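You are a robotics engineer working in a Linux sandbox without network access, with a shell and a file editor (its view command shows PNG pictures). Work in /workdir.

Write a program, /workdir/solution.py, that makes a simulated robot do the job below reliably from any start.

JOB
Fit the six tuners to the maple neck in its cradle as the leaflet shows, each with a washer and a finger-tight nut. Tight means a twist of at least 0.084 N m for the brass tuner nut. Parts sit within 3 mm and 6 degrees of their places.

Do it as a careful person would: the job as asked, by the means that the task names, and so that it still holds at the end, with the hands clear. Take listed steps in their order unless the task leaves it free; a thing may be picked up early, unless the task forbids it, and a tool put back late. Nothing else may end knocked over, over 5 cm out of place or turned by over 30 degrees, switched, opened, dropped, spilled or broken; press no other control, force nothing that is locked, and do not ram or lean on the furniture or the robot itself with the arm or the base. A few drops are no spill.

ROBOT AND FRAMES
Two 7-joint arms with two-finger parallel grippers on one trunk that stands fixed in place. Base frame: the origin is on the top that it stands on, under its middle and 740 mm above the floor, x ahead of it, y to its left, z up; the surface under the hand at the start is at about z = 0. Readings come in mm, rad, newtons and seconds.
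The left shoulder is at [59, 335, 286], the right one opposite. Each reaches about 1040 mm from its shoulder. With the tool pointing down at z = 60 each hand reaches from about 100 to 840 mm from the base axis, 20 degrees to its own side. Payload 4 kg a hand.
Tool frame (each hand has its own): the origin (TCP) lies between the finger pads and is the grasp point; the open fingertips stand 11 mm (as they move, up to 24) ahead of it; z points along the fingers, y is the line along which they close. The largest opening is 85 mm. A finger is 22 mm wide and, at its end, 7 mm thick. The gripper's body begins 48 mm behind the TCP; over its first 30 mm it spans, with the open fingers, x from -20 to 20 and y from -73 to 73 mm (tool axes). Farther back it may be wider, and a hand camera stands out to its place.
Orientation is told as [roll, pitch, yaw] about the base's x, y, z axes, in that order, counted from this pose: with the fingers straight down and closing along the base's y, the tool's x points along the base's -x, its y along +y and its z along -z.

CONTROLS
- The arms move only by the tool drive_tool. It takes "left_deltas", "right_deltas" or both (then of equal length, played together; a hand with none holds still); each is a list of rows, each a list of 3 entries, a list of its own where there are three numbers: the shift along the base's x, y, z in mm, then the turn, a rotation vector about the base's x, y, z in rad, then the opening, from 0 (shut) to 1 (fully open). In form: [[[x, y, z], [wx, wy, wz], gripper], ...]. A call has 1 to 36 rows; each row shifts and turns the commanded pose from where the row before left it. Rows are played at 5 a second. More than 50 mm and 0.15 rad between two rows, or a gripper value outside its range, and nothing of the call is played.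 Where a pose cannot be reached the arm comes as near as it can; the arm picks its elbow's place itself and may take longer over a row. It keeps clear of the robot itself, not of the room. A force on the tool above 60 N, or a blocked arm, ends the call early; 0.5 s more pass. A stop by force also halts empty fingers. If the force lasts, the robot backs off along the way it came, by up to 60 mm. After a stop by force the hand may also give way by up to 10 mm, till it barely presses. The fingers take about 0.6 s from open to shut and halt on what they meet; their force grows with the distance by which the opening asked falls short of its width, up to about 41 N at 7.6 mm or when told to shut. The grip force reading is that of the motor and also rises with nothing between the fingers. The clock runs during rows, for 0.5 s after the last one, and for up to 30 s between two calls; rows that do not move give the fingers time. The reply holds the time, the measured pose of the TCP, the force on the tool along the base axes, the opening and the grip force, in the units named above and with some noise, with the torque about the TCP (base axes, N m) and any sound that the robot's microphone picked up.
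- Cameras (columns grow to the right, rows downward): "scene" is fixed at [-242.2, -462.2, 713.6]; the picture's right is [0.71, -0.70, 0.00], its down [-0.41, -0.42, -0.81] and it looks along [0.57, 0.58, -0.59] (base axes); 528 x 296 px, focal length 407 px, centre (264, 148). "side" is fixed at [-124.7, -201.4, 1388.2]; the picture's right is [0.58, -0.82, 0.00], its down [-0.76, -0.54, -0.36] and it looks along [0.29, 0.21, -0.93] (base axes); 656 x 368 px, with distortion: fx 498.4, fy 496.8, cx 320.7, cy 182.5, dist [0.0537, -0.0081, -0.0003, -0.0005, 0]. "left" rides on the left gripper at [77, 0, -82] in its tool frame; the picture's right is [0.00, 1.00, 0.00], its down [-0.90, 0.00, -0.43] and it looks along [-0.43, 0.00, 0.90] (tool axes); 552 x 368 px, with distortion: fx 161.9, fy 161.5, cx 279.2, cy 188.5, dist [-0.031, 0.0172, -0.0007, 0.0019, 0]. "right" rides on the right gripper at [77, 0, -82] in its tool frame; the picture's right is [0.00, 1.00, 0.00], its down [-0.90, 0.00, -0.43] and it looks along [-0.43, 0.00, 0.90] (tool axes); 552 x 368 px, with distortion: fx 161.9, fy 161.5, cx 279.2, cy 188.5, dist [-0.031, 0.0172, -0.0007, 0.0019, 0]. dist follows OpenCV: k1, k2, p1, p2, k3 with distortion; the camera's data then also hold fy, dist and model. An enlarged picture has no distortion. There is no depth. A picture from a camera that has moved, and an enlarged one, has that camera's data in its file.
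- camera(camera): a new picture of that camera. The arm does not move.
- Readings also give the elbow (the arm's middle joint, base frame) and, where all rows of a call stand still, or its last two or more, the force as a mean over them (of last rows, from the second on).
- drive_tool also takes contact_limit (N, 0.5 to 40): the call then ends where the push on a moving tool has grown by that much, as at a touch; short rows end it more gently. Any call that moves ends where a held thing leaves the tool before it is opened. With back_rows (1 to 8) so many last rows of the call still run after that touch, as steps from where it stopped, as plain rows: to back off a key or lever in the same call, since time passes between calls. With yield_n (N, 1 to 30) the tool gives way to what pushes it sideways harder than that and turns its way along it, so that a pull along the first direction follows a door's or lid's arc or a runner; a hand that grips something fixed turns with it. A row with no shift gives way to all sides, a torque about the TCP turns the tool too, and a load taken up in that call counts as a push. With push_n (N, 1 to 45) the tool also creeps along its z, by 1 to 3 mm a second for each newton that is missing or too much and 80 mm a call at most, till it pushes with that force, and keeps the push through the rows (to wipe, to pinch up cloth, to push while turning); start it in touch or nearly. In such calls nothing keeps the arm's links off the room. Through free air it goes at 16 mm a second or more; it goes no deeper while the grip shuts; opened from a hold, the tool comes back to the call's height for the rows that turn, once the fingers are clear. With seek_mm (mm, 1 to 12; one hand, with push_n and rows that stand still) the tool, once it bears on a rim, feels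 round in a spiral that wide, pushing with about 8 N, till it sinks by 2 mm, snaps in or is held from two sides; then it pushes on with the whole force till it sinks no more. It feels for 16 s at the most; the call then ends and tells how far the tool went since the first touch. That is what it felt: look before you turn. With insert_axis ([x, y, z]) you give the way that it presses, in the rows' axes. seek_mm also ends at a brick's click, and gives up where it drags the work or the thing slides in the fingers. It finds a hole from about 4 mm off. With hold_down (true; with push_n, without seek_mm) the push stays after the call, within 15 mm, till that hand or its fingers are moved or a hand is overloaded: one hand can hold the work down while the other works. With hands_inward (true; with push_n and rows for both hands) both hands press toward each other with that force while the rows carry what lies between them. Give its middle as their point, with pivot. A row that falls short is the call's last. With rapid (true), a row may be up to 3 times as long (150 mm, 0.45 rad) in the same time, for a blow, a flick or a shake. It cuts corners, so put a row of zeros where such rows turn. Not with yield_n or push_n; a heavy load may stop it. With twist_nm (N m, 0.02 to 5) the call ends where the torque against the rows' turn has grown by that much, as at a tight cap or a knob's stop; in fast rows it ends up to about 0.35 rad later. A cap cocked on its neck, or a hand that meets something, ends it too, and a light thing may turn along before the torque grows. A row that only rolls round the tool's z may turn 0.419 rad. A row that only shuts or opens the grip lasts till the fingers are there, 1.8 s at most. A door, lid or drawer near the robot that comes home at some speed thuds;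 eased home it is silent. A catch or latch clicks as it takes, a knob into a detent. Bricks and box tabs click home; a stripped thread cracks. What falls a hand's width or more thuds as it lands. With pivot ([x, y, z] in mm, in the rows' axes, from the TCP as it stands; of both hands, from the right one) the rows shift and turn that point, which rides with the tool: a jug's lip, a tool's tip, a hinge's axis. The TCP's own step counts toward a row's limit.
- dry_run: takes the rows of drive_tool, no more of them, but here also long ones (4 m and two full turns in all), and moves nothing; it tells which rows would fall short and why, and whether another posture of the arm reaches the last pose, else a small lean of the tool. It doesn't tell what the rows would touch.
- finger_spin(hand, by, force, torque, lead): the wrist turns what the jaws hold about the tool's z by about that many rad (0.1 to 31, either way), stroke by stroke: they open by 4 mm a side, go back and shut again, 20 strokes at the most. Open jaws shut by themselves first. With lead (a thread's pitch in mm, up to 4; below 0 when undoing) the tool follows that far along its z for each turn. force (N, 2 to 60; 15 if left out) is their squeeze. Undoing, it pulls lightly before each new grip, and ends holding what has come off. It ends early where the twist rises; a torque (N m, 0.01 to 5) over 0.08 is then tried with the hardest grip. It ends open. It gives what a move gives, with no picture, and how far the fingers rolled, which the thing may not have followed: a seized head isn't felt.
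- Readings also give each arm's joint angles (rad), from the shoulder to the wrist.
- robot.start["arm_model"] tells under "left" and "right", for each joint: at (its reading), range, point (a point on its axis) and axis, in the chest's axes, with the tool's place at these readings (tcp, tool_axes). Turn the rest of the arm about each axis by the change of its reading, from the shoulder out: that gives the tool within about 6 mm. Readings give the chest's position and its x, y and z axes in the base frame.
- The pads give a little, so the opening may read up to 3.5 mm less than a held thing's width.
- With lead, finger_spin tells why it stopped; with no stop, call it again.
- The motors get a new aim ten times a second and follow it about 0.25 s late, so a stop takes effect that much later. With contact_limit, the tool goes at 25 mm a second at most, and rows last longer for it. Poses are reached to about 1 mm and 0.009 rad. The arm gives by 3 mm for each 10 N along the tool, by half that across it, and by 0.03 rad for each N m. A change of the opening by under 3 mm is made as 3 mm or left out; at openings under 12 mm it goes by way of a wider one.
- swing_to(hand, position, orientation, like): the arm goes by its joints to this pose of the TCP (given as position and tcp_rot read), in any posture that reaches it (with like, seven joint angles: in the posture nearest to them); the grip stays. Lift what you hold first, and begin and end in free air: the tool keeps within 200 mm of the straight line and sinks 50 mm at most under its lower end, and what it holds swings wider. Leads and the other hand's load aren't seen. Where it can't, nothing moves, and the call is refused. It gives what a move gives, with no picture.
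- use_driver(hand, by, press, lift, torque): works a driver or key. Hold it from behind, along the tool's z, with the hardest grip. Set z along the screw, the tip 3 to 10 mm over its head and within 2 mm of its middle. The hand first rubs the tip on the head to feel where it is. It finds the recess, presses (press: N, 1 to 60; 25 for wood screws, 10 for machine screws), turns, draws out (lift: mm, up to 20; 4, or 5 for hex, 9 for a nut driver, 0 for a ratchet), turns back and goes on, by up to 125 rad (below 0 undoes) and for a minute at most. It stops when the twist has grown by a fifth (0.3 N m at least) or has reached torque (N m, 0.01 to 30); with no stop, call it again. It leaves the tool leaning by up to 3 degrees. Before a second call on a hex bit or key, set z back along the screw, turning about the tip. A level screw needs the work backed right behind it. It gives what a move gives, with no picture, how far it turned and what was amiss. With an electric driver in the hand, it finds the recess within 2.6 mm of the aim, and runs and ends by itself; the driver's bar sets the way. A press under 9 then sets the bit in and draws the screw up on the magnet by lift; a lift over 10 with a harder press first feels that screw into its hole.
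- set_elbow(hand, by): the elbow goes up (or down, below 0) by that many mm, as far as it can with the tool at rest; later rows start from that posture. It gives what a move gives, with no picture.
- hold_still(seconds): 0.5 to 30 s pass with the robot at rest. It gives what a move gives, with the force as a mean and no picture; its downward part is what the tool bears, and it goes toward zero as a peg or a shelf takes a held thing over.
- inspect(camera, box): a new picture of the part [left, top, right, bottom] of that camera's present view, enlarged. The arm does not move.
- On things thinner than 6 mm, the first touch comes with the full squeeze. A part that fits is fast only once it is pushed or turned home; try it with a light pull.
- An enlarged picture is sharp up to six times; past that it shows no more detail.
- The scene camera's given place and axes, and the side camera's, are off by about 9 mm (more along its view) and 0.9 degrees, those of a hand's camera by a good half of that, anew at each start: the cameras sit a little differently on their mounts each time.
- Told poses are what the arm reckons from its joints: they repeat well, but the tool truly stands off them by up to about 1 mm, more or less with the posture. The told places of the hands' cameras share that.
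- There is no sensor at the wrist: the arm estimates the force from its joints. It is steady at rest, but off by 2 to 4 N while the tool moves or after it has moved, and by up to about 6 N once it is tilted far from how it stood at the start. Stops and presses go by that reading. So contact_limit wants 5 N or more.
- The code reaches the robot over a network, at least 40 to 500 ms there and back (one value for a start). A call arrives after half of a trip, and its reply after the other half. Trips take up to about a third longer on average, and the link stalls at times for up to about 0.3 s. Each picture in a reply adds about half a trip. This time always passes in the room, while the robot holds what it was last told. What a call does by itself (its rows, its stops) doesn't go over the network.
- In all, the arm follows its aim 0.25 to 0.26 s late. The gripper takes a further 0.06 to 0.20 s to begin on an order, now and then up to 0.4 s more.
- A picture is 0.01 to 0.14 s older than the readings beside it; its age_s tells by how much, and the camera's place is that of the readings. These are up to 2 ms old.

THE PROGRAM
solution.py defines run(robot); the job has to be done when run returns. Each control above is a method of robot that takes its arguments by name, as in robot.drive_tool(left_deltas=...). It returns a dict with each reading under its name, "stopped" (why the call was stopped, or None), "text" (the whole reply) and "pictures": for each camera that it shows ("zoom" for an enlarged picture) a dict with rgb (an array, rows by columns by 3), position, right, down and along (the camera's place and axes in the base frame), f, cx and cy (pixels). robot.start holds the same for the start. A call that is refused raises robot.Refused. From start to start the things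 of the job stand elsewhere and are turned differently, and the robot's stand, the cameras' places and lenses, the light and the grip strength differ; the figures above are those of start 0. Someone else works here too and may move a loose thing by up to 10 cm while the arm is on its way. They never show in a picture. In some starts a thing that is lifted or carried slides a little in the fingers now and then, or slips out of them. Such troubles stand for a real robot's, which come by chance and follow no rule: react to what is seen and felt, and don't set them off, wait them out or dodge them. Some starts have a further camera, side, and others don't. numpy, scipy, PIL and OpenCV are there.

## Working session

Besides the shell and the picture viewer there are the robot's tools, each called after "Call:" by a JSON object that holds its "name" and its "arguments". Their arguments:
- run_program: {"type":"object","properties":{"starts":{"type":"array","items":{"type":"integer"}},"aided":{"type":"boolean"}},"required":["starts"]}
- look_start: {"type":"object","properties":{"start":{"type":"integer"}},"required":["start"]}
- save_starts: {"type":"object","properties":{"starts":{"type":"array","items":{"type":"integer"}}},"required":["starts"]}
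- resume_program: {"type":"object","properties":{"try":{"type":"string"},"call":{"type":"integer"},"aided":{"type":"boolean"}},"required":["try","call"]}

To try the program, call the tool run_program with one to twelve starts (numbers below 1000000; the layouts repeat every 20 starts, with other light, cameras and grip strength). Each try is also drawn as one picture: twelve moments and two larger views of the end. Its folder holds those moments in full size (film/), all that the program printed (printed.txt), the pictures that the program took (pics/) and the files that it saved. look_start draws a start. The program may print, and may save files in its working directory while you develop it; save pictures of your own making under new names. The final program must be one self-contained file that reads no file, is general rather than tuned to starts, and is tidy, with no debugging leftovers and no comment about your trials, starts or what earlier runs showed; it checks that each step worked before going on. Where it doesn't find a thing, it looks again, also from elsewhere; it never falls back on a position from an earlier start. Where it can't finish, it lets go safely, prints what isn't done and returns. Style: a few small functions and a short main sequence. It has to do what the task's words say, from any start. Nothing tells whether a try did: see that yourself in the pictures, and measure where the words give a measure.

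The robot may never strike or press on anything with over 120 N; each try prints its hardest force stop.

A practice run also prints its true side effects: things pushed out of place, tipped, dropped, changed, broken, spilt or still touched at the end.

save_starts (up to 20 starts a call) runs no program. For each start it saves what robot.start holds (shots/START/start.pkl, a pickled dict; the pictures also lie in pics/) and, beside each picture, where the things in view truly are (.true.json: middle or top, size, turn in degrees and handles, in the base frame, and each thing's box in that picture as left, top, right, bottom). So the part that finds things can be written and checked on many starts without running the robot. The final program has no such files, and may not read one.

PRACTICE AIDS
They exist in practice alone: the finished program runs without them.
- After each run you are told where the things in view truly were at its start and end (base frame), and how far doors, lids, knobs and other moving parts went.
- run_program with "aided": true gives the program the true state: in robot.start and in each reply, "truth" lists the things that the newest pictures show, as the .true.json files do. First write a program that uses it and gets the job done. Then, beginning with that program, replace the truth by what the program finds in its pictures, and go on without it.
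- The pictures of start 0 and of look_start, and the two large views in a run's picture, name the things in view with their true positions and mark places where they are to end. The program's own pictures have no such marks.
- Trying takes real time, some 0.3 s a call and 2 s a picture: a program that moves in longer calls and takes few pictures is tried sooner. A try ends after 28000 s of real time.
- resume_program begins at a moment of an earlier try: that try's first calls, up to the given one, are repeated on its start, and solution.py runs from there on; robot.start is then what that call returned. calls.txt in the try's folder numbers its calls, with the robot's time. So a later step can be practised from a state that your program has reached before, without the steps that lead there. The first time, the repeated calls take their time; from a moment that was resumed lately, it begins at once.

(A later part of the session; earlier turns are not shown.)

View /workdir/view/a.png

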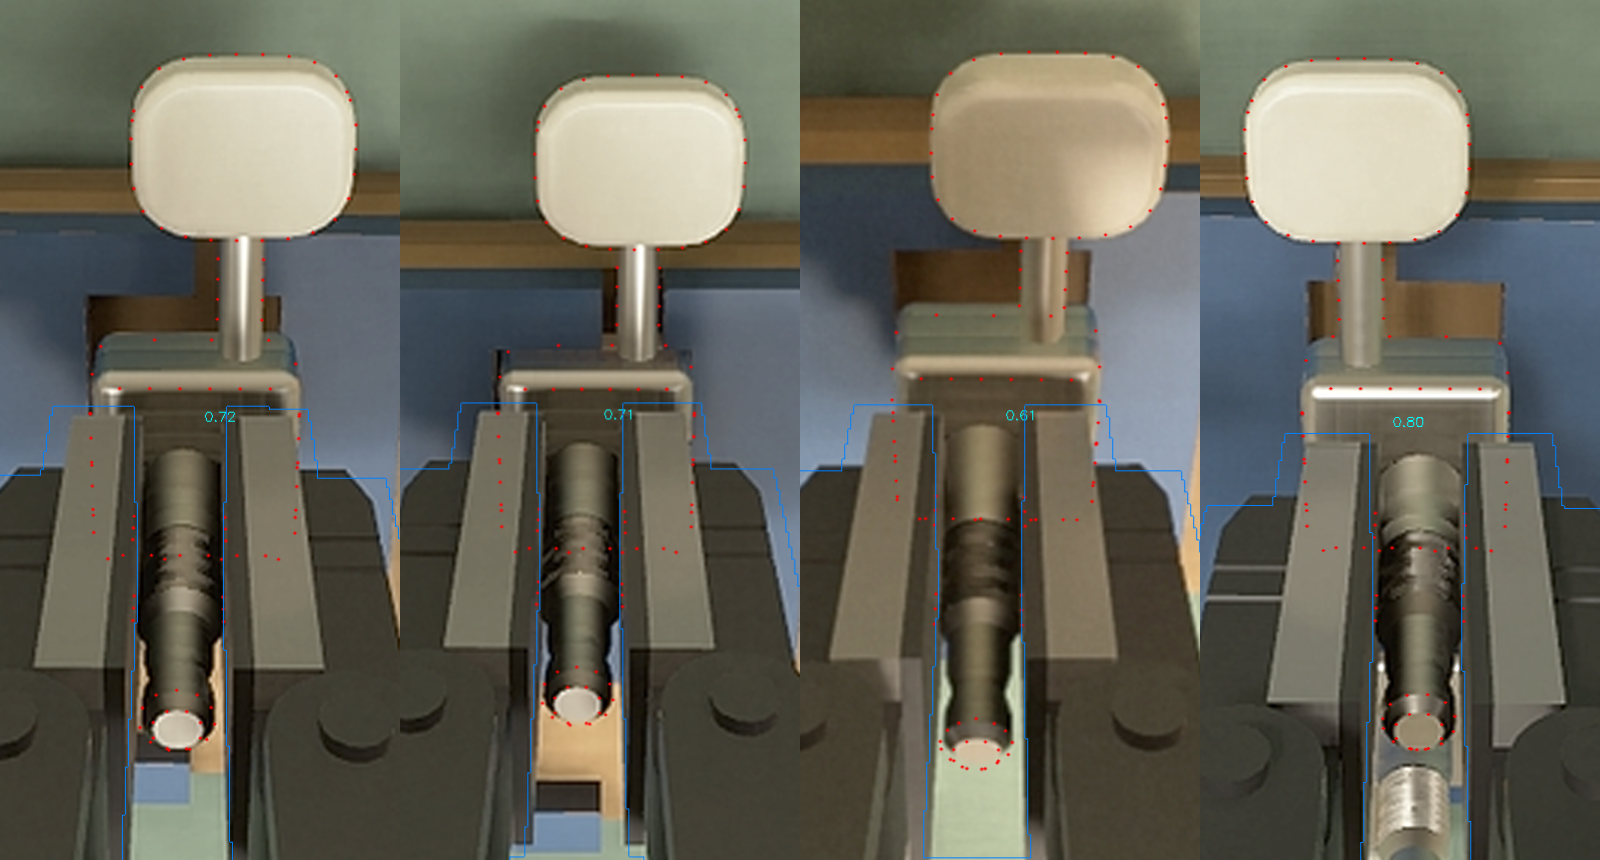

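```bash
cd /workdir && ls && wc -l src/*.py dev/*.py && cat src/a_head.py src/b_shapes.py
```

```text
dev
pics
runs
shots
solution.py
src
start0
view
   56 src/a_head.py
  137 src/b_shapes.py
  123 src/c_vision.py
  193 src/d_arm.py
   94 src/e_bench.py
   71 src/f_find.py
  109 src/g_tuners.py
  110 src/h_neck.py
   10 dev/build.py
   30 dev/core.py
   13 dev/e1.py
   34 dev/fing.py
   45 dev/fitlib.py
   32 dev/geo.py
   63 dev/hooks.py
   13 dev/logview.py
   12 dev/m1.py
   40 dev/m2.py
   16 dev/mont.py
   60 dev/nestfit.py
    6 dev/show.py
   24 dev/t1.py
   30 dev/t10.py
   27 dev/t2.py
   32 dev/t3.py
    8 dev/t4.py
   20 dev/t5.py
   13 dev/t6.py
   30 dev/t7.py
   40 dev/t8.py
    9 dev/t9.py
   59 dev/xlib.py
 1559 total
"""Fits six tuners to a guitar neck: tuners into the nest, neck over the posts, washers, nuts.

Lengths are in mm, angles in rad, and poses are 4 x 4 matrices in the base frame. Things are found
by laying the edges of their shapes over the pictures of the hand cameras.
"""
import itertools
from collections import namedtuple

import cv2
import numpy as np
from numpy.linalg import inv, norm
from scipy import fft, ndimage
from scipy.spatial.transform import Rotation

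DEG = np.pi / 180
UP = np.array([0., 0., 1.])


class Trouble(Exception):
    """A step did not work out."""


# ---------------------------------------------------------------- poses

def pose(x=0., y=0., z=0., yaw=0., pitch=0., roll=0.):
    matrix = np.eye(4)
    matrix[:3, :3] = Rotation.from_euler('xyz', [roll, pitch, yaw]).as_matrix()
    matrix[:3, 3] = x, y, z
    return matrix


def place(frame, points):
    return np.asarray(points, float) @ frame[:3, :3].T + frame[:3, 3]


def moved(frame, by):
    return pose(*by) @ frame


def yaw_of(frame):
    return np.arctan2(-frame[0, 1], frame[1, 1])


def turn_between(a, b):
    return Rotation.from_matrix(b[:3, :3] @ a[:3, :3].T).as_rotvec()


def lean(frame):
    """The angle between a pose's z axis and the vertical."""
    return np.arccos(np.clip(frame[2, 2], -1, 1))


def apart(a, b):
    """Distance between two poses, seen from above."""
    return norm(a[:2, 3] - b[:2, 3])


# ---------------------------------------------------------------- shapes
# A shape takes the eye's place in its own frame and gives its edges: pairs of close points.

def line(*corners, step=2.5):
    edges = []
    for a, b in zip(np.array(corners[:-1], float), np.array(corners[1:], float)):
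        count = max(1, round(norm(b - a) / step))
        at = a + np.outer((np.arange(count) + 1) / (count + 1), b - a)
        edges.append(np.stack([at, at + .1 * (b - a) / norm(b - a)], 1))
    return np.concatenate(edges)


def flat(corners, z, step=2.5):
    return line(*[(x, y, z) for x, y in corners], step=step)


def ring(x, y, z, radius, count=16, stretch=1., squareness=2.):
    angle = (np.arange(count)[:, None] + [.5, .51]) * 2 * np.pi / count
    cos, sin = np.cos(angle), np.sin(angle)
    radius = radius / (abs(cos) ** squareness + abs(sin) ** squareness) ** (1 / squareness)
    return np.stack([x + radius * cos, y + stretch * radius * sin, z + 0 * angle], -1)


def rod(a, b, radius, eye):
    side = np.cross(np.subtract(b, a), eye - a)
    side *= radius / norm(side)
    return np.concatenate([line(a + side, b + side), line(a - side, b - side)])


def slab(x, y, low, high, radius, bevel=0., stretch=1., squareness=2.):
    """Points on a rounded, upright solid."""
    layers = (low, radius - bevel), (low + bevel, radius), (high - bevel, radius), (high, radius - bevel)
    return np.concatenate([ring(x, y, z, size, 48, stretch, squareness)[:, 0] for z, size in layers])


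def silhouette(points, eye, step=2.5):
    """The outline of a convex solid."""
    ahead = points.mean(0) - eye
    seen = (points - eye) @ np.linalg.svd(ahead[None])[2][1:].T / ((points - eye) @ ahead)[:, None]
    hull = cv2.convexHull(np.float32(1e5 * seen), returnPoints=False).ravel()
    corners = points[np.r_[hull, hull[0]]]
    run = np.r_[0, np.cumsum(norm(np.diff(corners, axis=0), axis=1))]
    at = np.arange(step / 2, run[-1], step)[:, None] + [0, .1]
    return np.stack([np.interp(at, run, column) for column in corners.T], -1)


def both_sides(edges, axis):
    return np.concatenate([edges, edges * np.where(np.arange(3) == axis, -1, 1)])


def finger_shape(eye):
    """The open fingers and the palm, in the tool frame."""
    side = [(10.93, y, z) for y, z in ((44.3, 0), (44.3, -27.03), (49.54, -27.03), (49.54, 7.23), (44.3, 7.23))]
    return both_sides(np.concatenate([
        line(*side[:2], step=4), line(*side[1:3], step=1.3), line(*side[2:4], step=3), line(*side[3:], step=1.7),
        line((7.6, 55.77, -16), (7.6, 55.77, -26)),
        line((-10.93, 42.85, 4), (-10.93, 42.85, -26), step=3),
        line((6, 42.85, 10.4), (-6, 42.85, 10.4), step=3),
        line((10.15, 8, -49.17), (10.15, 14.5, -49.17), step=1.1)]), 1)


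def nest_shape(eye):
    """The top of the blue nest; the origin is at its middle."""
    corners = [(0, -67.5), (43, -67.5)]
    for y in (-42, 0, 42):
        corners += [(43, y - 7.9), (35.5, y - 7.9), (35.5, y - 11), (12.5, y - 11), (12.5, y + 11),
                    (35.5, y + 11), (35.5, y - 1.1), (43, y - 1.1)]
    return both_sides(flat(corners + [(43, 69.5), (0, 69.5)], 0, 5), 0)


TREBLE, BASS = 1, -1  # the side of the post that the shaft lies on
SEATS = {(side, row): pose(-22 * side, 1.5 + 42 * row, -6, np.pi * (side == TREBLE))
         for side in (TREBLE, BASS) for row in (-1, 0, 1)}  # the tuners' poses in the nest
KEY = slab(35.2, 6, 3.1, 7.9, 8.83, .8, 1.205, 3.1)
HOUSING = slab(2, 1.5, 0, 11, 10.8, 1.3, .972, 20)
LID = flat([(12.2, -8.9), (12.2, 11.9), (-7.4, 11.9), (-7.4, -8.9), (12.2, -8.9)], 11, 3.5)
KNOB = slab(0, 0, 42.6, 44.7, 3, 1)


def tuner_body(side):
    """Key, shaft and housing; the origin is under the post and x points to the key."""
    def shape(eye):
        eye = eye * [1, side, 1]
        return np.concatenate([silhouette(KEY, eye), silhouette(HOUSING, eye, 6), LID,
                               rod((15, 6, 5.6), (26, 6, 5.6), 2.25, eye)]) * [1, side, 1]
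    return shape


def post_shape(eye):
    return np.concatenate([silhouette(KNOB, eye, 1.7), ring(0, 0, 44.7, 2, 8), rod((0, 0, 26), (0, 0, 33), 4, eye)])


def tuner_shape(side):
    def shape(eye):
        return np.concatenate([tuner_body(side)(eye), post_shape(eye), rod((0, 0, 13), (0, 0, 21), 4.5, eye)])
    return shape


HOLES = [(x, y) for y in (-42, 0, 42) for x in (-22, 22)]


def head_shape(eye):
    """The face of the headstock; the origin is amid the holes and y points to the tip."""
    outline = flat([(28, -68), (37, -59), (36.7, 2), (39, 73), (29, 81), (-12, 71), (-39, 61),
                    (-36.7, 2), (-37, -59), (-28, -68)], 0, 8)
    return np.concatenate([outline] + [ring(x, y, 0, 5.1, 12) for x, y in HOLES])


def posts_shape(eye):
    """The headstock with the posts through it."""
    feet = [np.array([x, y, -25.]) for x, y in HOLES]
    return np.concatenate([head_shape(eye)[:-6 * 12]] + [post_shape(eye - foot) + foot for foot in feet])


def neck_shape(eye):
    sides = both_sides(line((21.5, -92, 14), (27.5, -537, 14), step=10), 0)
    dots = [ring(0, y, 14, 3, 8) for y in (-175.5, -234.5, -287, -334)]
    return np.concatenate([head_shape(eye), sides] + dots)


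WASHER = slab(0, 0, -1.6, 0, 8)  # the origin is on the top face, as for the nut
NUT = np.array([(7.5 * np.cos(a), 7.5 * np.sin(a), z) for z in (0, -6) for a in np.arange(7) * 60 * DEG])


def washer_shape(eye):
    return np.concatenate([silhouette(WASHER, eye, 1.8), ring(0, 0, 0, 4.35)])


def nut_shape(eye):
    return np.concatenate([silhouette(NUT, eye, 2.5), line(*NUT[:7]), ring(0, 0, 0, 4.35)])


def rack_shape(eye):
    """The six washers and six nuts on their pegs; the origin is amid them."""
    pegs = itertools.product(((-21, 0, 8), (21, 4.4, 6.9)), range(-100, 101, 40))
    return np.concatenate([ring(x, y, z, radius, 10) for (x, z, rim), y in pegs for radius in (rim, 4.35)])
```

```bash
cd /workdir && cat src/c_vision.py src/d_arm.py
```

```text
# ---------------------------------------------------------------- seeing

FAINT = .05  # an edge this steep, in log brightness per pixel, counts half
Sighting = namedtuple('Sighting', 'score pose shape')


def score_of(sighting):
    return sighting.score


def camera_pose(picture):
    matrix = pose(*picture['position'])
    axes = np.column_stack([picture['right'], picture['down'], picture['along']])
    matrix[:3, :3] = Rotation.from_matrix(axes).as_matrix()
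    return matrix


class View:
    """An undistorted picture with the pose of its camera."""

    def __init__(self, picture, camera):
        self.camera = camera
        self.focal, self.centre = picture['f'], np.array([picture['cx'], picture['cy']]) - .5
        self.image = np.log(picture['rgb'].astype(np.float32) + 20)
        self.free = np.pad(np.ones(np.subtract(self.image.shape[:2], 6), np.uint8), 3)

    def hide(self, frame, *spans):
        """Leaves out what lies behind a box."""
        corners = self.pixels(frame, list(itertools.product(*spans))).astype(np.int32)
        cv2.fillConvexPoly(self.free, cv2.convexHull(corners), 0)

    def eye(self, frame):
        return place(inv(frame), self.camera[:3, 3])

    def pixels(self, frame, points):
        ahead = place(inv(self.camera) @ frame, points)
        return self.centre + self.focal * ahead[..., :2] / np.maximum(ahead[..., 2:], 1)

    def shows(self, pixels):
        cells = np.clip(pixels, 0, np.subtract(self.free.shape[::-1], 1)).astype(int)
        return self.free[cells[..., 1], cells[..., 0]] > 0

    def colours(self, pixels):
        return cv2.remap(self.image, pixels.astype(np.float32), None, cv2.INTER_LINEAR,
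                         borderMode=cv2.BORDER_REPLICATE)


def edge_field(view, frame, ticks):
    """Edges on the frame's xy plane, as complex numbers of twice their normal's angle."""
    fine = np.add.outer(ticks, np.array([-.25, .25]) * (ticks[1] - ticks[0])).ravel()
    pixels = view.pixels(frame, np.stack(np.meshgrid(fine, fine, 0.), -1)[:, :, 0])
    image = cv2.resize(view.colours(pixels), (len(ticks),) * 2, interpolation=cv2.INTER_AREA)
    slope = (cv2.Sobel(image, -1, 1, 0) + 1j * cv2.Sobel(image, -1, 0, 1)) / 8
    field = (slope ** 2).sum(2) * view.shows(pixels[::2, ::2])
    return ndimage.gaussian_filter(field / (abs(field) + FAINT ** 2), .7).astype(np.complex64)


def search(view, guesses, frame, reach, count=1):
    """Slides each guess (shape, pose) over the frame's xy plane; gives the best matches."""
    eye, outlines = view.eye(frame), []
    grain = max(.7, min(1.3, reach / 25))
    for shape, guess in guesses:
        edges = place(inv(frame) @ guess, shape(view.eye(guess)))
        outlines.append((eye + (edges - eye) * eye[2] / (eye[2] - edges[..., 2:]))[..., :2])
    size = fft.next_fast_len(2 * int((reach + max(abs(o).max() for o in outlines)) / grain) + 4)
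    ticks = (np.arange(size) - size // 2) * grain
    field = fft.fft2(edge_field(view, frame, ticks))
    best, winner = np.zeros((size, size)), np.zeros((size, size), int)
    for index, outline in enumerate(outlines):
        stamp = np.zeros((size, size), np.complex64)
        cells = np.round(outline[:, 0] / grain).astype(int)
        normal = (outline[:, 1] - outline[:, 0]) @ [1j, -1]
        np.add.at(stamp, (cells[:, 1], cells[:, 0]), (normal / abs(normal)) ** 2 / len(cells))
        score = fft.ifft2(field * fft.fft2(stamp).conj()).real
        winner[score > best] = index
        best = np.maximum(best, score)
    best[np.hypot(*np.meshgrid(ticks, ticks)) > reach] = 0
    rows, columns = np.nonzero((best == ndimage.maximum_filter(best, int(12 / grain))) & (best > 0))
    found = []
    for i in np.argsort(-best[rows, columns])[:count]:
        shape, guess = guesses[winner[rows[i], columns[i]]]
        shift = frame[:3, :2] @ ticks[[columns[i], rows[i]]]
        found.append(Sighting(best[rows[i], columns[i]], moved(guess, shift), shape))
    return found


def nearby_edges(view, pixels, blur):
    """For each edge of a shape: its normal, the way to the picture's edge and how clear that is."""
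    along = pixels[:, 1] - pixels[:, 0]
    along /= norm(along, axis=1, keepdims=True) + 1e-9
    normal = along[:, ::-1] * [-1, 1]
    steps = np.arange(-np.ceil(3 * blur) - 1, np.ceil(3 * blur) + 1.1, .5)
    across = pixels[:, :1] + normal[:, None] * steps[:, None]
    profiles = np.array([view.colours(across + k * along[:, None]) for k in (-1.5, 0, 1.5)])
    slope = ((profiles[:, :, 2:] - profiles[:, :, :-2]).mean(0) ** 2).sum(2)
    askew = ((profiles[2] - profiles[0])[:, 2:-2] ** 2).sum(2)
    peak = (slope[:, 1:-1] >= slope[:, :-2]) & (slope[:, 1:-1] > slope[:, 2:])
    strength = slope[:, 1:-1] / (slope[:, 1:-1] + askew / 4 + FAINT ** 2)
    weight = peak * strength ** 2 * np.exp(-.5 * (steps[2:-2] / blur) ** 2)
    offset = weight @ steps[2:-2] / (weight.sum(1) + 1e-9)
    return normal, offset, weight.max(1) * view.shows(pixels[:, 0])


def fit(view, shape, start, spread, slack=1.5):
    """Refines a pose; spread tells how far x, y, z, yaw, pitch and roll may be off."""
    change, probes = np.zeros(6), np.diag([.1, .1, .1, .001, .001, .001])
    middle = place(start, shape(view.eye(start))[:, 0].mean(0))
    scale = view.focal / norm(middle - view.camera[:3, 3])
    sharp = max(1., .2 * scale)
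    for blur in np.r_[np.geomspace(max(slack * scale, sharp), sharp, 8), [sharp] * 3]:
        frame = start @ pose(*change)
        edges = shape(view.eye(frame))
        pixels = view.pixels(frame, edges)
        normal, offset, weight = nearby_edges(view, pixels, blur)
        shifts = [view.pixels(start @ pose(*change + p), edges[:, 0]) - pixels[:, 0] for p in probes]
        slopes = (np.array(shifts) * normal).sum(2).T / probes.diagonal() * spread
        weighted = slopes.T * weight / blur ** 2
        change = spread * np.linalg.solve(weighted @ slopes + np.eye(6), weighted @ (
            offset + slopes @ (change / np.maximum(spread, 1e-9))))
    score = weight.sum() / max(view.shows(pixels[:, 0]).sum(), .6 * len(weight))
    return Sighting(score, start @ pose(*change), shape)


# ---------------------------------------------------------------- the arms

FULL = 85.      # widest opening
WRIST = 310.    # the wrist joint lies this far behind the TCP
CRUISE = 112.   # a TCP this high clears everything on the mat
FLIP = pose(pitch=np.pi)
HEADINGS = np.arange(24) * 15 * DEG
HULL = np.array([  # balls round the hand: x, y, z, radius
    (0, 30, -45, 22), (0, -30, -45, 22), (0, 0, -90, 45), (84, 0, -92, 32),
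    (35, 0, -165, 55), (0, 0, -230, 50), (0, 0, -300, 55)], float)


def fingertips(width):
    """How far the fingertips lie ahead of the TCP."""
    return np.sqrt(56.5 ** 2 - (width / 2 - 5.5) ** 2) - 32.5


def tool(tip, heading, tilt=0., width=11.):
    """The pose with the fingertips at tip. The camera looks along heading; tilt leans the wrist that way."""
    return pose(*tip, heading, tilt) @ FLIP @ pose(z=-fingertips(width))


def tilt_of(frame):
    upright = pose(yaw=-yaw_of(frame)) @ frame
    return np.arctan2(-upright[0, 2], -upright[2, 2])


def straight(a, b, stride=40.):
    shift, turn = b[:3, 3] - a[:3, 3], turn_between(a, b)
    count = int(max(norm(shift) / stride, norm(turn) / .13)) + 1
    path = []
    for share in np.arange(1, count + 1) / count:
        path.append(moved(a, share * shift))
        path[-1][:3, :3] = Rotation.from_rotvec(share * turn).as_matrix() @ a[:3, :3]
    return path


def hide_hand(view, hand, width):
    gap, tip = width / 2, fingertips(width)
    for side in (-1, 1):
        view.hide(hand, (-11.5, 11.5), (side * gap, side * (gap + 7.5)), (tip - 3, tip - 38))
        view.hide(hand, (-9, 9), (side * (gap + 1), side * (gap + 14)), (tip - 11, tip - 45))
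        view.hide(hand, (-14, 14), (side * (gap + 1), side * 70), (tip - 42, -70))
    view.hide(hand, (-20, 20), (-70, 70), (-48, -70))


class Arm:
    """One arm with its gripper and its camera."""

    def __init__(self, bench, side):
        self.bench, self.side, start = bench, side, bench.robot.start
        joints = start['arm_model'][side]['point']
        self.shoulder = np.add(start['chest position'], [*joints[0][:2], joints[1][2]])
        self.lens = start['pictures'][side]
        self.mount = inv(self.pose) @ camera_pose(self.lens)
        self.aim, self.opening = self.pose, FULL
        self.outward = np.sign(self.shoulder[1])

    def reading(self, name):
        return self.bench.readings[f'{self.side}_{name}']

    @property
    def pose(self):
        return pose(*self.reading('position'), *self.reading('tcp_rot')[::-1]) @ FLIP

    @property
    def width(self):
        return self.reading('gripper_width')

    def rows(self, path):
        return [[list(b[:3, 3] - a[:3, 3]), list(turn_between(a, b)), self.opening / FULL]
                for a, b in zip([self.aim] + path, path)]

    def polar(self, frame):
        """The wrist's distance and bearing from the foot, the height, the heading off that bearing, the tilt."""
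        x, y, _ = place(frame, (0, 0, -WRIST)) - self.shoulder
        bearing = np.arctan2(y, x)
        return np.array([np.hypot(x, y), bearing, frame[2, 3],
                         (yaw_of(frame) - bearing) % (2 * np.pi), tilt_of(frame)])

    def unpolar(self, distance, bearing, height, heading, tilt):
        frame = pose(yaw=bearing + heading, pitch=tilt) @ FLIP
        wrist = self.shoulder[:2] + distance * np.array([np.cos(bearing), np.sin(bearing)])
        return moved(frame, (*wrist + WRIST * frame[:2, 2], height))

    def strain(self, frame):
        """By how many mm a pose is out of reach or too near to something; 0 if it is fine."""
        distance, _, _, heading, _ = self.polar(frame)
        reach = norm(place(frame, (0, 0, -WRIST)) - self.shoulder)
        twisted = 100 * (abs(heading - np.pi) - 165 * DEG)
        gaps = self.bench.gaps(place(frame, HULL[:, :3])) - HULL[:, 3]
        return sum(max(0, over) for over in (252 - reach, reach - 720, 170 - distance, twisted, -gaps.min()))

    def arc(self, a, b, height, bulge):
        """A way from a to b that goes round the arm's foot, at height or above."""
        a, b = (self.polar(moved(end, UP * max(0, height - end[2, 3]))) for end in (a, b))
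        half = min(abs(b[1] - a[1]) / 2, 1.3)
        for count in itertools.count(1):
            path = []
            for share in np.linspace(0, 1, count + 1):
                at = a + share * (b - a)
                chord = at[0] * np.cos(half) / np.cos((2 * share - 1) * half)
                at[0] = max(chord, min(a[0], b[0], 260)) + bulge * np.sin(np.pi * share)
                path.append(self.unpolar(*at))
            if all(norm((v - u)[:3, 3]) < 45 and norm(turn_between(u, v)) < .14 for u, v in zip(path, path[1:])):
                return path

    def way(self, start, goal):
        """A way up, over everything and down to goal."""
        arcs = (self.arc(start, goal, height, bulge) for height in (CRUISE, 200, 280) for bulge in (0, 90))
        arc = min(arcs, key=lambda arc: max(map(self.strain, arc)))
        return straight(start, arc[0]) + arc[1:] + straight(arc[-1], goal)

    def may_reach(self, *stops):
        return not any(self.strain(stop) or self.strain(moved(stop, UP * max(0, CRUISE - stop[2, 3])))
                       for stop in stops)

    def reaches(self, *stops):
        """Whether the hand can travel to these poses in turn; the robot is asked, too."""
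        if not self.may_reach(*stops):
            return False
        self.bench.use(self)
        ways = [self.way(a, b)[::-1] for a, b in zip((self.aim, *stops), stops)]
        path = [step for way in ways for step in way[::len(way) * len(ways) // 36 + 1][::-1]]
        try:
            reply = self.bench.robot.dry_run(**{f'{self.side}_deltas': self.rows(path)})
        except self.bench.robot.Refused:
            return False
        return not any('short' in name for name in reply)

    def travel(self, goal):
        self.drive(self.way(self.aim, goal))
        self.arrive(goal)

    def move(self, goal, stride=40.):
        self.drive(straight(self.aim, goal, stride))
        self.arrive(goal)

    def arrive(self, goal):
        """Makes up for a small lag; a large one means that the arm was held up."""
        miss = norm((goal - self.pose)[:3, 3])
        if miss > 12:
            raise Trouble(f'the {self.side} hand did not get to its place')
        if miss > 1.3:
            self.aim = self.pose
            self.drive(straight(self.aim, goal))

    def drive(self, path, **options):
        return self.bench.drive({self: path}, **options)

    def feel(self, goal, limit=7):
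        """Goes slowly to goal, or till it meets something; gives how far short of goal it ends."""
        self.drive(straight(self.aim, goal, 1.4), contact_limit=limit)
        return norm((self.pose - goal)[:3, 3])

    def grip(self, opening):
        self.opening = opening
        self.drive([self.aim])

    def view(self, point, size):
        """An enlarged picture that shows size mm round point."""
        camera, lens = self.pose @ self.mount, self.lens
        ahead = place(inv(camera), point)
        frame = np.array(lens['rgb'].shape[1::-1])
        half = np.clip(lens['f'] * size / 2 / ahead[2] / frame[1], 1 / 12, 1 / 2) * frame
        middle = np.clip(lens['f'] * ahead[:2] / ahead[2] + (lens['cx'], lens['cy']), half, frame - half)
        view = View(self.picture([*middle - half, *middle + half]), camera)
        hide_hand(view, self.pose, self.width)
        return view

    def picture(self, box):
        return self.bench.robot.inspect(camera=self.side, box=[int(b) for b in box])['pictures']['zoom']

    def calibrate(self):
        """Finds how the camera truly sits, from the look of the open fingers."""
        x, y = self.lens['cx'], self.lens['cy']
        view = View(self.picture([x - 135, y - 1, x + 135, y + 179]), np.eye(4))
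        to_camera = inv(self.mount)

        def shape(eye):
            return place(to_camera, finger_shape(eye))

        starts = [search(view, [(shape, pose(z=z))], pose(z=95), 14)[0] for z in range(-24, 26, 2)]
        best = max((fit(view, shape, start.pose, np.array([4, 4, 4, .012, .012, .012]), 2)
                    for start in sorted(starts, key=score_of)[-6:]), key=score_of)
        if best.score > .75:
            self.mount = self.mount @ inv(best.pose)
        return best.score > .75

    def park(self, distance=330.):
        self.travel(self.unpolar(distance, self.outward * 65 * DEG, 230, np.pi, 0))
```

```bash
cd /workdir && cat src/e_bench.py src/f_find.py src/g_tuners.py src/h_neck.py
```

```text
# ---------------------------------------------------------------- the bench

COLUMN = 58.  # radius of an arm's column, with room to spare


class Bench:
    """The robot and what it has found out about the things in front of it."""

    def __init__(self, robot):
        self.robot, self.readings = robot, robot.start
        self.left, self.right = self.arms = Arm(self, 'left'), Arm(self, 'right')
        self.nest = self.neck = self.rack = None
        self.loose, self.seated = [], {}
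        self.leaflet = 420., np.inf  # where its foot is, and how far it runs to the left

    def boxes(self):
        """What stands on the mat, as (pose, lowest corner, highest corner)."""
        boxes = [(self.nest, (-44, -545, -20), (44, 92, 0)), (self.neck, (-39, -540, -14), (39, 82, 0)),
                 (self.neck, (-28, -540, 0), (28, -86, 16)), (self.rack, (-31, -116, -21), (31, 116, 4))]
        for tuner in [found.pose for found in self.loose] + list(self.seated.values()):
            boxes += [(tuner, (-4, -4, 0), (4, 4, 45)), (tuner, (-8, -16, 0), (44, 16, 12))]
        return [box for box in boxes if box[0] is not None]

    def gaps(self, points):
        """The distance from each point to the nearest thing that stands on the bench."""
        x, y, z = np.transpose(points)
        foot, end = self.leaflet
        gaps = [foot + 160 - x, np.hypot(np.maximum(foot + .38 * z - x, 0), np.maximum(y - end, 0))]
        for arm in self.arms:
            beside = np.hypot(x - arm.shoulder[0], y - arm.shoulder[1])
            gaps.append(np.hypot(beside, np.maximum(z - arm.shoulder[2], 0)) - COLUMN)
        for frame, low, high in self.boxes():
            within = (points - frame[:3, 3]) @ frame[:3, :3]
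            gaps.append(norm(within - np.clip(within, low, high), axis=1))
        return np.min(gaps, 0)

    def drive(self, paths, **options):
        """Plays a path for each arm; gives the reason if that ended early."""
        for first in range(0, len(next(iter(paths.values()))), 36):
            rows = {f'{arm.side}_deltas': arm.rows(path[first:first + 36]) for arm, path in paths.items()}
            self.readings = self.robot.drive_tool(**rows, **options)
            for arm, path in paths.items():
                arm.aim = path[first:first + 36][-1]
                if self.readings['stopped'] or norm((arm.aim - arm.pose)[:3, 3]) > 5:
                    arm.aim = arm.pose
            if self.readings['stopped']:
                return self.readings['stopped']

    def use(self, arm):
        """Takes the other arm out of the way."""
        for other in self.arms:
            if other is not arm and other.outward * other.polar(other.aim)[1] < 60 * DEG:
                other.park()
        return arm


def cheapest(options, cost, works):
    """The cheapest of the options that work, or None."""
    return next(filter(works, sorted(options, key=cost)), None)


def look(arm, point, height, size, heading=None):
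    """Takes a picture of point from about straight above, with the TCP at height."""
    def over(heading, tilt):
        frame = tool((0, 0, 0), heading, tilt)
        frame[2, 3] = height
        eye = (frame @ arm.mount)[:3, 3]
        return moved(frame, (*(point - eye - frame[:3, 2] * (point - eye)[2] / frame[2, 2])[:2], 0))

    def cost(frame):
        turn = abs(arm.polar(frame) - arm.polar(arm.aim))[3] if heading is None else -np.cos(yaw_of(frame) - heading)
        return 7 * abs(tilt_of(frame)) + turn

    frame = cheapest([over(h, t * DEG) for h in HEADINGS for t in (0, -15, 15, -30, 30)], cost, arm.may_reach)
    if frame is None:
        raise Trouble('a place on the mat cannot be looked at')
    arm.bench.use(arm).travel(frame)
    return arm.view(point, size)



def plan(bench, thing, grips, goals, arms=None):
    """The arm, the grip and the goal for taking a thing to one of the goals, or None."""
    def cost(option):
        arm, grip = option
        room = bench.gaps(place(thing @ grip, [(0, -20, 14), (0, 20, 14)])).min()
        return 4 * lean(thing @ grip @ FLIP) + .5 * np.cos(yaw_of(grip)) + max(0, 12 - room) + (arm is bench.right)

    for arm, grip in sorted(itertools.product(arms or bench.arms, grips), key=cost):
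        if arm.may_reach(thing @ grip):
            for goal in itertools.islice((goal for goal in goals if arm.may_reach(goal @ grip)), 2):
                if arm.reaches(thing @ grip, goal @ grip):
                    return arm, grip, goal

# ---------------------------------------------------------------- finding things

ON_MAT = np.array([3, 3, 0, .1, 0, 0])  # how far a fit may go from its start
NEARLY = np.array([2, 2, 1, .005, 0, 0])
FREELY = np.array([3, 3, 3, .1, .1, .1])
BODIES = {tuner_body(side): side for side in (TREBLE, BASS)}
TUNERS = {side: tuner_shape(side) for side in (TREBLE, BASS)}
CELLS = [np.array([x, y, 7.]) for x in range(-20, 600, 130) for y in range(-130, 1000, 130)]


def turned(frame, degrees):
    return [frame @ pose(yaw=angle * DEG) for angle in degrees]


def find(view, shape, guesses, reach=9., spread=NEARLY):
    """The best match for a shape within reach of the guessed poses."""
    level = pose(*place(guesses[0], shape(view.eye(guesses[0]))[:, 0]).mean(0))
    found = search(view, [(shape, guess) for guess in guesses], level, reach)
    return fit(view, shape, found[0].pose, spread) if found else Sighting(0, guesses[0], shape)


def find_tuners(view, point, reach, count=1):
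    """Upright tuners within reach of point."""
    level = pose(*point[:2], 7)
    guesses = [(body, guess @ pose(-18, 0, -7)) for body in BODIES for guess in turned(level, range(0, 360, 6))]
    found = [fit(view, TUNERS[BODIES[match.shape]], match.pose, ON_MAT)
             for match in search(view, guesses, level, reach, count) if match.score > .33]
    return sorted(found, key=score_of, reverse=True)


def sweep(arm, start, again=0):
    """Looks the mat over, outward from start; yields each cell with a picture of it."""
    cells = [cell for cell in CELLS if 70 < norm((cell - arm.shoulder)[:2]) < 720]
    while cells:
        first = min(cells, key=lambda cell: norm(cell[:2] - start[:2]))
        near = [cell for cell in cells if norm(cell - first) < 200]
        view = look(arm, (first + 2 * np.mean(near, 0)) / 3, 275, 400, None if not again else again * 2.)
        for cell in list(cells):
            corners = view.pixels(pose(*cell), list(itertools.product((-70, 70), (-70, 70), [0])))
            if cell is first or view.shows(corners).all():
                cells = [other for other in cells if other is not cell]
                yield cell, view


def better(old, new, least):
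    return new if new.score > (old.score if old else least) else old


def survey(bench):
    """Finds the nest, the neck, the rack and the tuners."""
    nest = neck = rack = None
    for again in range(3):
        for cell, view in sweep(bench.left, np.array([250., 0.]), again):
            nest = better(nest, find(view, nest_shape, turned(pose(*cell[:2], 20), range(-12, 13, 3)), 95, ON_MAT), .6)
            neck = better(neck, find(view, head_shape, turned(pose(*cell[:2], 14.5), range(-30, 31, 3)), 95, ON_MAT), .7)
            rack = better(rack, find(view, rack_shape, turned(pose(*cell[:2], 21.6), range(-14, 15)), 95, ON_MAT), .6)
            note_tuners(bench, find_tuners(view, cell, 95, 3))
        if nest and neck and rack and len(bench.loose) >= 6:
            bench.nest, bench.neck, bench.rack = nest.pose, neck.pose, rack.pose
            bench.leaflet = neck.pose[0, 3] + 58, nest.pose[1, 3] + 70
            return
    raise Trouble('the cradle, the neck, the rack or a tuner is not to be seen')


def note_tuners(bench, sightings):
    for new in sightings:
        twins = [old for old in bench.loose if apart(old.pose @ pose(18), new.pose @ pose(18)) < 22]
        if new.score > max([.54] + [old.score for old in twins]):
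            bench.loose = [old for old in bench.loose if not any(old is twin for twin in twins)] + [new]



# ---------------------------------------------------------------- tuners

POST_OPENING = 26.
POST_GRIPS = [tool((0, 0, 13 + 11 * abs(np.sin(tilt * DEG))), heading, tilt * DEG)
              for heading in HEADINGS for tilt in (0, 9, -9, 15, -15, 21, -21, 27, -27, 33, -33)]
SEATING_GRIPS = [grip for grip in POST_GRIPS if np.cos(yaw_of(grip)) < .3]  # the camera sees the key
NUDGES = [(0, 0), (.6, 0), (0, .7), (0, -.7), (-.7, 0), (.8, .8), (.8, -.8), (-.8, .8), (-.8, -.8), (1.4, 0)]


def side_of(tuner):
    return TREBLE if tuner.shape is TUNERS[TREBLE] else BASS


def stands_at(tuner, goal):
    """Whether a sighting shows the tuner upright at goal."""
    ends = [(0, 0, 0), (0, 0, 45), (35, 0, 0)]
    return tuner.score > .5 and norm(place(tuner.pose, ends) - place(goal, ends), axis=1).max() < 3.3


def stopovers(bench, pockets):
    """Bare places on the mat from which a tuner can be taken to one of the pockets."""
    seatings = [(arm, grip) for grip in sorted(SEATING_GRIPS, key=lambda grip: abs(tilt_of(grip)))
                for arm in bench.arms if any(arm.may_reach(pocket @ grip) for pocket in pockets)][:8]
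    spots = place(bench.nest, list(itertools.product(range(-120, 300, 30), range(-300, 300, 30), [-10])))
    spots = sorted(spots[bench.gaps(spots) > 50], key=lambda spot: norm(spot - bench.nest[:3, 3]))
    stops = [pose(*spot[:2], 0, yaw) for spot in spots for yaw in HEADINGS[::4]]
    return [stop for stop in stops if sum(arm.may_reach(stop @ grip) for arm, grip in seatings) > len(seatings) / 2]


def sight_tuner(view, shape, guess):
    """A closer look at a tuner that may lean."""
    leans = [(0, 0), (.25, 0), (-.25, 0), (0, .25), (0, -.25)]
    found = [find(view, shape, [guess @ pose(0, 0, 12, 0, *by) @ pose(z=-12)], 9, FREELY) for by in leans]
    return max(found, key=lambda seen: seen.score - .15 * lean(inv(guess) @ seen.pose))


def take_tuner(arm, tuner, grip):
    """Grips the tuner by its post; gives its pose in the hand."""
    arm.opening = POST_OPENING
    arm.bench.use(arm).travel(moved(tuner.pose @ grip, UP * 45))
    seen = find(arm.view(place(tuner.pose, (16, 0, 15)), 90), tuner.shape, [tuner.pose], 12, ON_MAT)
    print('   pick %.2f' % seen.score, six(inv(tuner.pose) @ seen.pose))
    if seen.score < .5:
        raise Trouble('a tuner is not where it was')
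    goal = seen.pose @ grip
    arm.move(moved(goal, UP * 36))
    if arm.drive(straight(arm.aim, goal, 4), contact_limit=10) and arm.pose[2, 3] > goal[2, 3] + 3:
        raise Trouble('the fingers met something beside a tuner')
    held = inv(arm.pose) @ seen.pose
    arm.grip(0)
    if not 3.5 < arm.width < 11:
        raise Trouble('the fingers missed a tuner')
    return held


def set_tuner(arm, shape, held, goal):
    """Carries the tuner to goal, on the mat or in a pocket, and stands it there."""
    bench, aim = arm.bench, goal
    arm.travel(moved(goal @ inv(held), UP * 12))
    for nudge in NUDGES:
        view = arm.view(goal[:3, 3], 130)
        seen = sight_tuner(view, shape, arm.pose @ held)
        nest = find(view, nest_shape, [bench.nest])
        print('   in hand %.2f' % seen.score, six(inv(arm.pose @ held) @ seen.pose), 'nest %.2f' % nest.score, six(inv(bench.nest) @ nest.pose)[:3], 'at', six(inv(aim) @ seen.pose))
        if seen.score < .5:
            raise Trouble('a tuner has slid in the fingers')
        held = inv(arm.pose) @ seen.pose
        if nest.score > .4 and goal[2, 3] > 5:
            aim = nest.pose @ inv(bench.nest) @ goal
        if stands_at(seen, aim):
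            break
        if seen.pose[2, 3] < aim[2, 3] + 9:
            arm.move(moved(arm.aim, UP * (aim[2, 3] + 12 - seen.pose[2, 3])))
        arm.move(aim @ pose(*nudge, 9) @ inv(held))
        arm.feel(aim @ pose(*nudge, -2) @ inv(held))
    arm.grip(POST_OPENING)
    arm.move(moved(arm.aim, UP * 45))
    seen = sight_tuner(arm.view(place(goal, (16, 0, 15)), 90), shape, aim)
    print('   set %.2f' % seen.score, six(inv(aim) @ seen.pose), stands_at(seen, aim))
    return seen, stands_at(seen, aim)


def fit_tuner(bench, tuner):
    side = side_of(tuner)
    pockets = {key: bench.nest @ seat for key, seat in SEATS.items() if key[0] == side and key not in bench.seated}
    chosen = (plan(bench, tuner.pose, SEATING_GRIPS, pockets.values())
              or plan(bench, tuner.pose, POST_GRIPS, stopovers(bench, pockets.values())))
    if not chosen:
        raise Trouble('a tuner is out of reach')
    arm, grip, goal = chosen
    print('tuner', side, six(tuner.pose)[:4], arm.side, tsix(grip)[3:5], six(goal)[:4])
    bench.loose = [other for other in bench.loose if other is not tuner]
    seen, stands = set_tuner(arm, tuner.shape, take_tuner(arm, tuner, grip), goal)
    pocket = [key for key in pockets if pockets[key] is goal]
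    if pocket and stands:
        bench.seated[pocket[0]] = goal
    elif stands:
        bench.loose.append(seen._replace(pose=pose(*seen.pose[:2, 3], 0, yaw_of(seen.pose))))
    else:
        raise Trouble('a tuner does not stand where it was put')


def fit_tuners(bench):
    view = look(bench.left, bench.nest[:3, 3], 130, 170)
    bench.nest = find(view, nest_shape, [bench.nest], 9, ON_MAT).pose
    while len(bench.seated) < 6:
        fit_tuner(bench, min(bench.loose, key=lambda tuner: apart(tuner.pose, bench.nest)))


# ---------------------------------------------------------------- the neck

NECK_LIFT = 80.  # the headstock's face is this high while the neck is carried


def neck_grip(y, heading, tilt):
    width, depth = (74, 11) if y > -90 else (48, 6)
    return tool((0, y, 11 * abs(np.sin(tilt * DEG)) - depth), heading * DEG, tilt * DEG, width)


HEAD_GRIPS = [neck_grip(-21, -90, tilt) for tilt in range(-15, 16, 5)] + [
    neck_grip(y, -90, tilt) for y in range(-110, -201, -30) for tilt in range(20, 36, 5)]
HEEL_GRIPS = [neck_grip(y, heading, tilt)
              for y in range(-440, -279, 40) for heading in (90, -90) for tilt in range(-24, 25, 12)]


def lifted(neck):
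    return moved(neck, UP * (NECK_LIFT - neck[2, 3]))


def cradled(nest):
    """The neck's pose in the cradle."""
    return nest @ pose(0, 1.5, 19.5)


def plan_neck(bench):
    """A grip for each hand, with which both can take the neck all the way."""
    stops = [bench.neck, *straight(lifted(bench.neck), lifted(cradled(bench.nest)), 60), cradled(bench.nest)]

    def cost(grips):
        head, heel = grips
        return (heel[1, 3] - 2 * head[1, 3]) / 100 + 2 * abs(tilt_of(head)) + 3 * abs(tilt_of(heel))

    def works(grips):
        head, heel = (place(grip, HULL[:, :3]) for grip in grips)
        if (norm(head[:, None] - heel, axis=2) - HULL[:, 3:] - HULL[:, 3]).min() < 45:
            return False
        return not any(arm.strain(stop @ grip) for stop in stops for arm, grip in zip(bench.arms, grips))

    grips = cheapest(itertools.product(HEAD_GRIPS, HEEL_GRIPS), cost, works)
    if grips is None:
        raise Trouble('the neck is out of reach')
    return grips


def carry(bench, neck, goal, stride=25., **options):
    """Moves both hands so that the neck between them goes from its pose to goal."""
    way = straight(neck, goal, stride)
    return bench.drive({arm: [step @ inv(neck) @ arm.aim for step in way] for arm in bench.arms}, **options)


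def both_grip(bench, opening):
    for arm in bench.arms:
        arm.opening = opening
    bench.drive({arm: [arm.aim] for arm in bench.arms})


def aim_at_posts(bench, grip):
    """Looks at the tuners as the left hand will stand over them; gives the neck's goal."""
    left = bench.use(bench.left)
    left.opening = FULL
    left.travel(lifted(cradled(bench.nest)) @ grip)
    view = left.view(bench.nest[:3, 3], 170)
    nest = find(view, nest_shape, [bench.nest])
    tips = []
    for (side, _), seat in SEATS.items():
        seen = sight_tuner(view, TUNERS[side], nest.pose @ seat)
        print('   seat %.2f' % seen.score, six(inv(nest.pose @ seat) @ seen.pose), stands_at(seen, nest.pose @ seat))
    print('nest %.2f' % nest.score, six(inv(bench.nest) @ nest.pose))
    return cradled(nest.pose)


def fit_neck(bench):
    left = bench.left
    view = look(left, place(bench.neck, (0, -120, 0)), 200, 330, 0.)
    seen = find(view, head_shape, turned(bench.neck, range(-30, 31, 3)), 120, ON_MAT)
    seen = fit(view, neck_shape, seen.pose, ON_MAT)
    print('neck %.2f' % seen.score, six(seen.pose))
    bench.neck = neck = seen.pose
    grips = plan_neck(bench)
    print('grips', tsix(grips[0]), tsix(grips[1]))
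    goal = aim_at_posts(bench, grips[0])
    for arm, grip in zip(bench.arms, grips):
        arm.opening = FULL
        arm.travel(moved(neck @ grip, UP * 45))
    seen = find(left.view(place(neck, (0, -20, 0)), 170), head_shape, [neck])
    print('neck near %.2f' % seen.score, six(seen.pose))
    neck = seen.pose
    for arm, grip in zip(bench.arms, grips):
        arm.move(moved(neck @ grip, UP * 30))
    bench.drive({arm: straight(moved(neck @ grip, UP * 30), neck @ grip, 5) for arm, grip in zip(bench.arms, grips)}, contact_limit=10)
    both_grip(bench, 0)
    held = inv(left.pose) @ neck
    carry(bench, neck, lifted(neck))
    carry(bench, lifted(neck), lifted(goal))
    for height, stop in ((NECK_LIFT - goal[2, 3], 20), (20, -4)):
        view = left.view(place(goal, (0, 0, height)), 150)
        seen = find(view, head_shape, [left.pose @ held], 9, np.array([2, 2, 2, .01, .01, .01]))
        print('in hand %.2f' % seen.score, six(inv(left.pose @ held) @ seen.pose))
        held = inv(left.pose) @ seen.pose
        carry(bench, left.aim @ held, moved(goal, UP * (height - 3)))
        carry(bench, moved(goal, UP * (height - 3)), moved(goal, UP * stop), 1.5, contact_limit=12)
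        print('down', six(inv(goal) @ left.pose @ held))
    both_grip(bench, FULL)
    bench.drive({arm: straight(arm.aim, moved(arm.aim, UP * 60)) for arm in bench.arms})
    seen = find(left.view(goal[:3, 3], 130), posts_shape, [goal], 9, np.array([2, 2, 2, .02, .02, .02]))
    print('set %.2f' % seen.score, six(inv(goal) @ seen.pose))
    bench.neck = seen.pose
```

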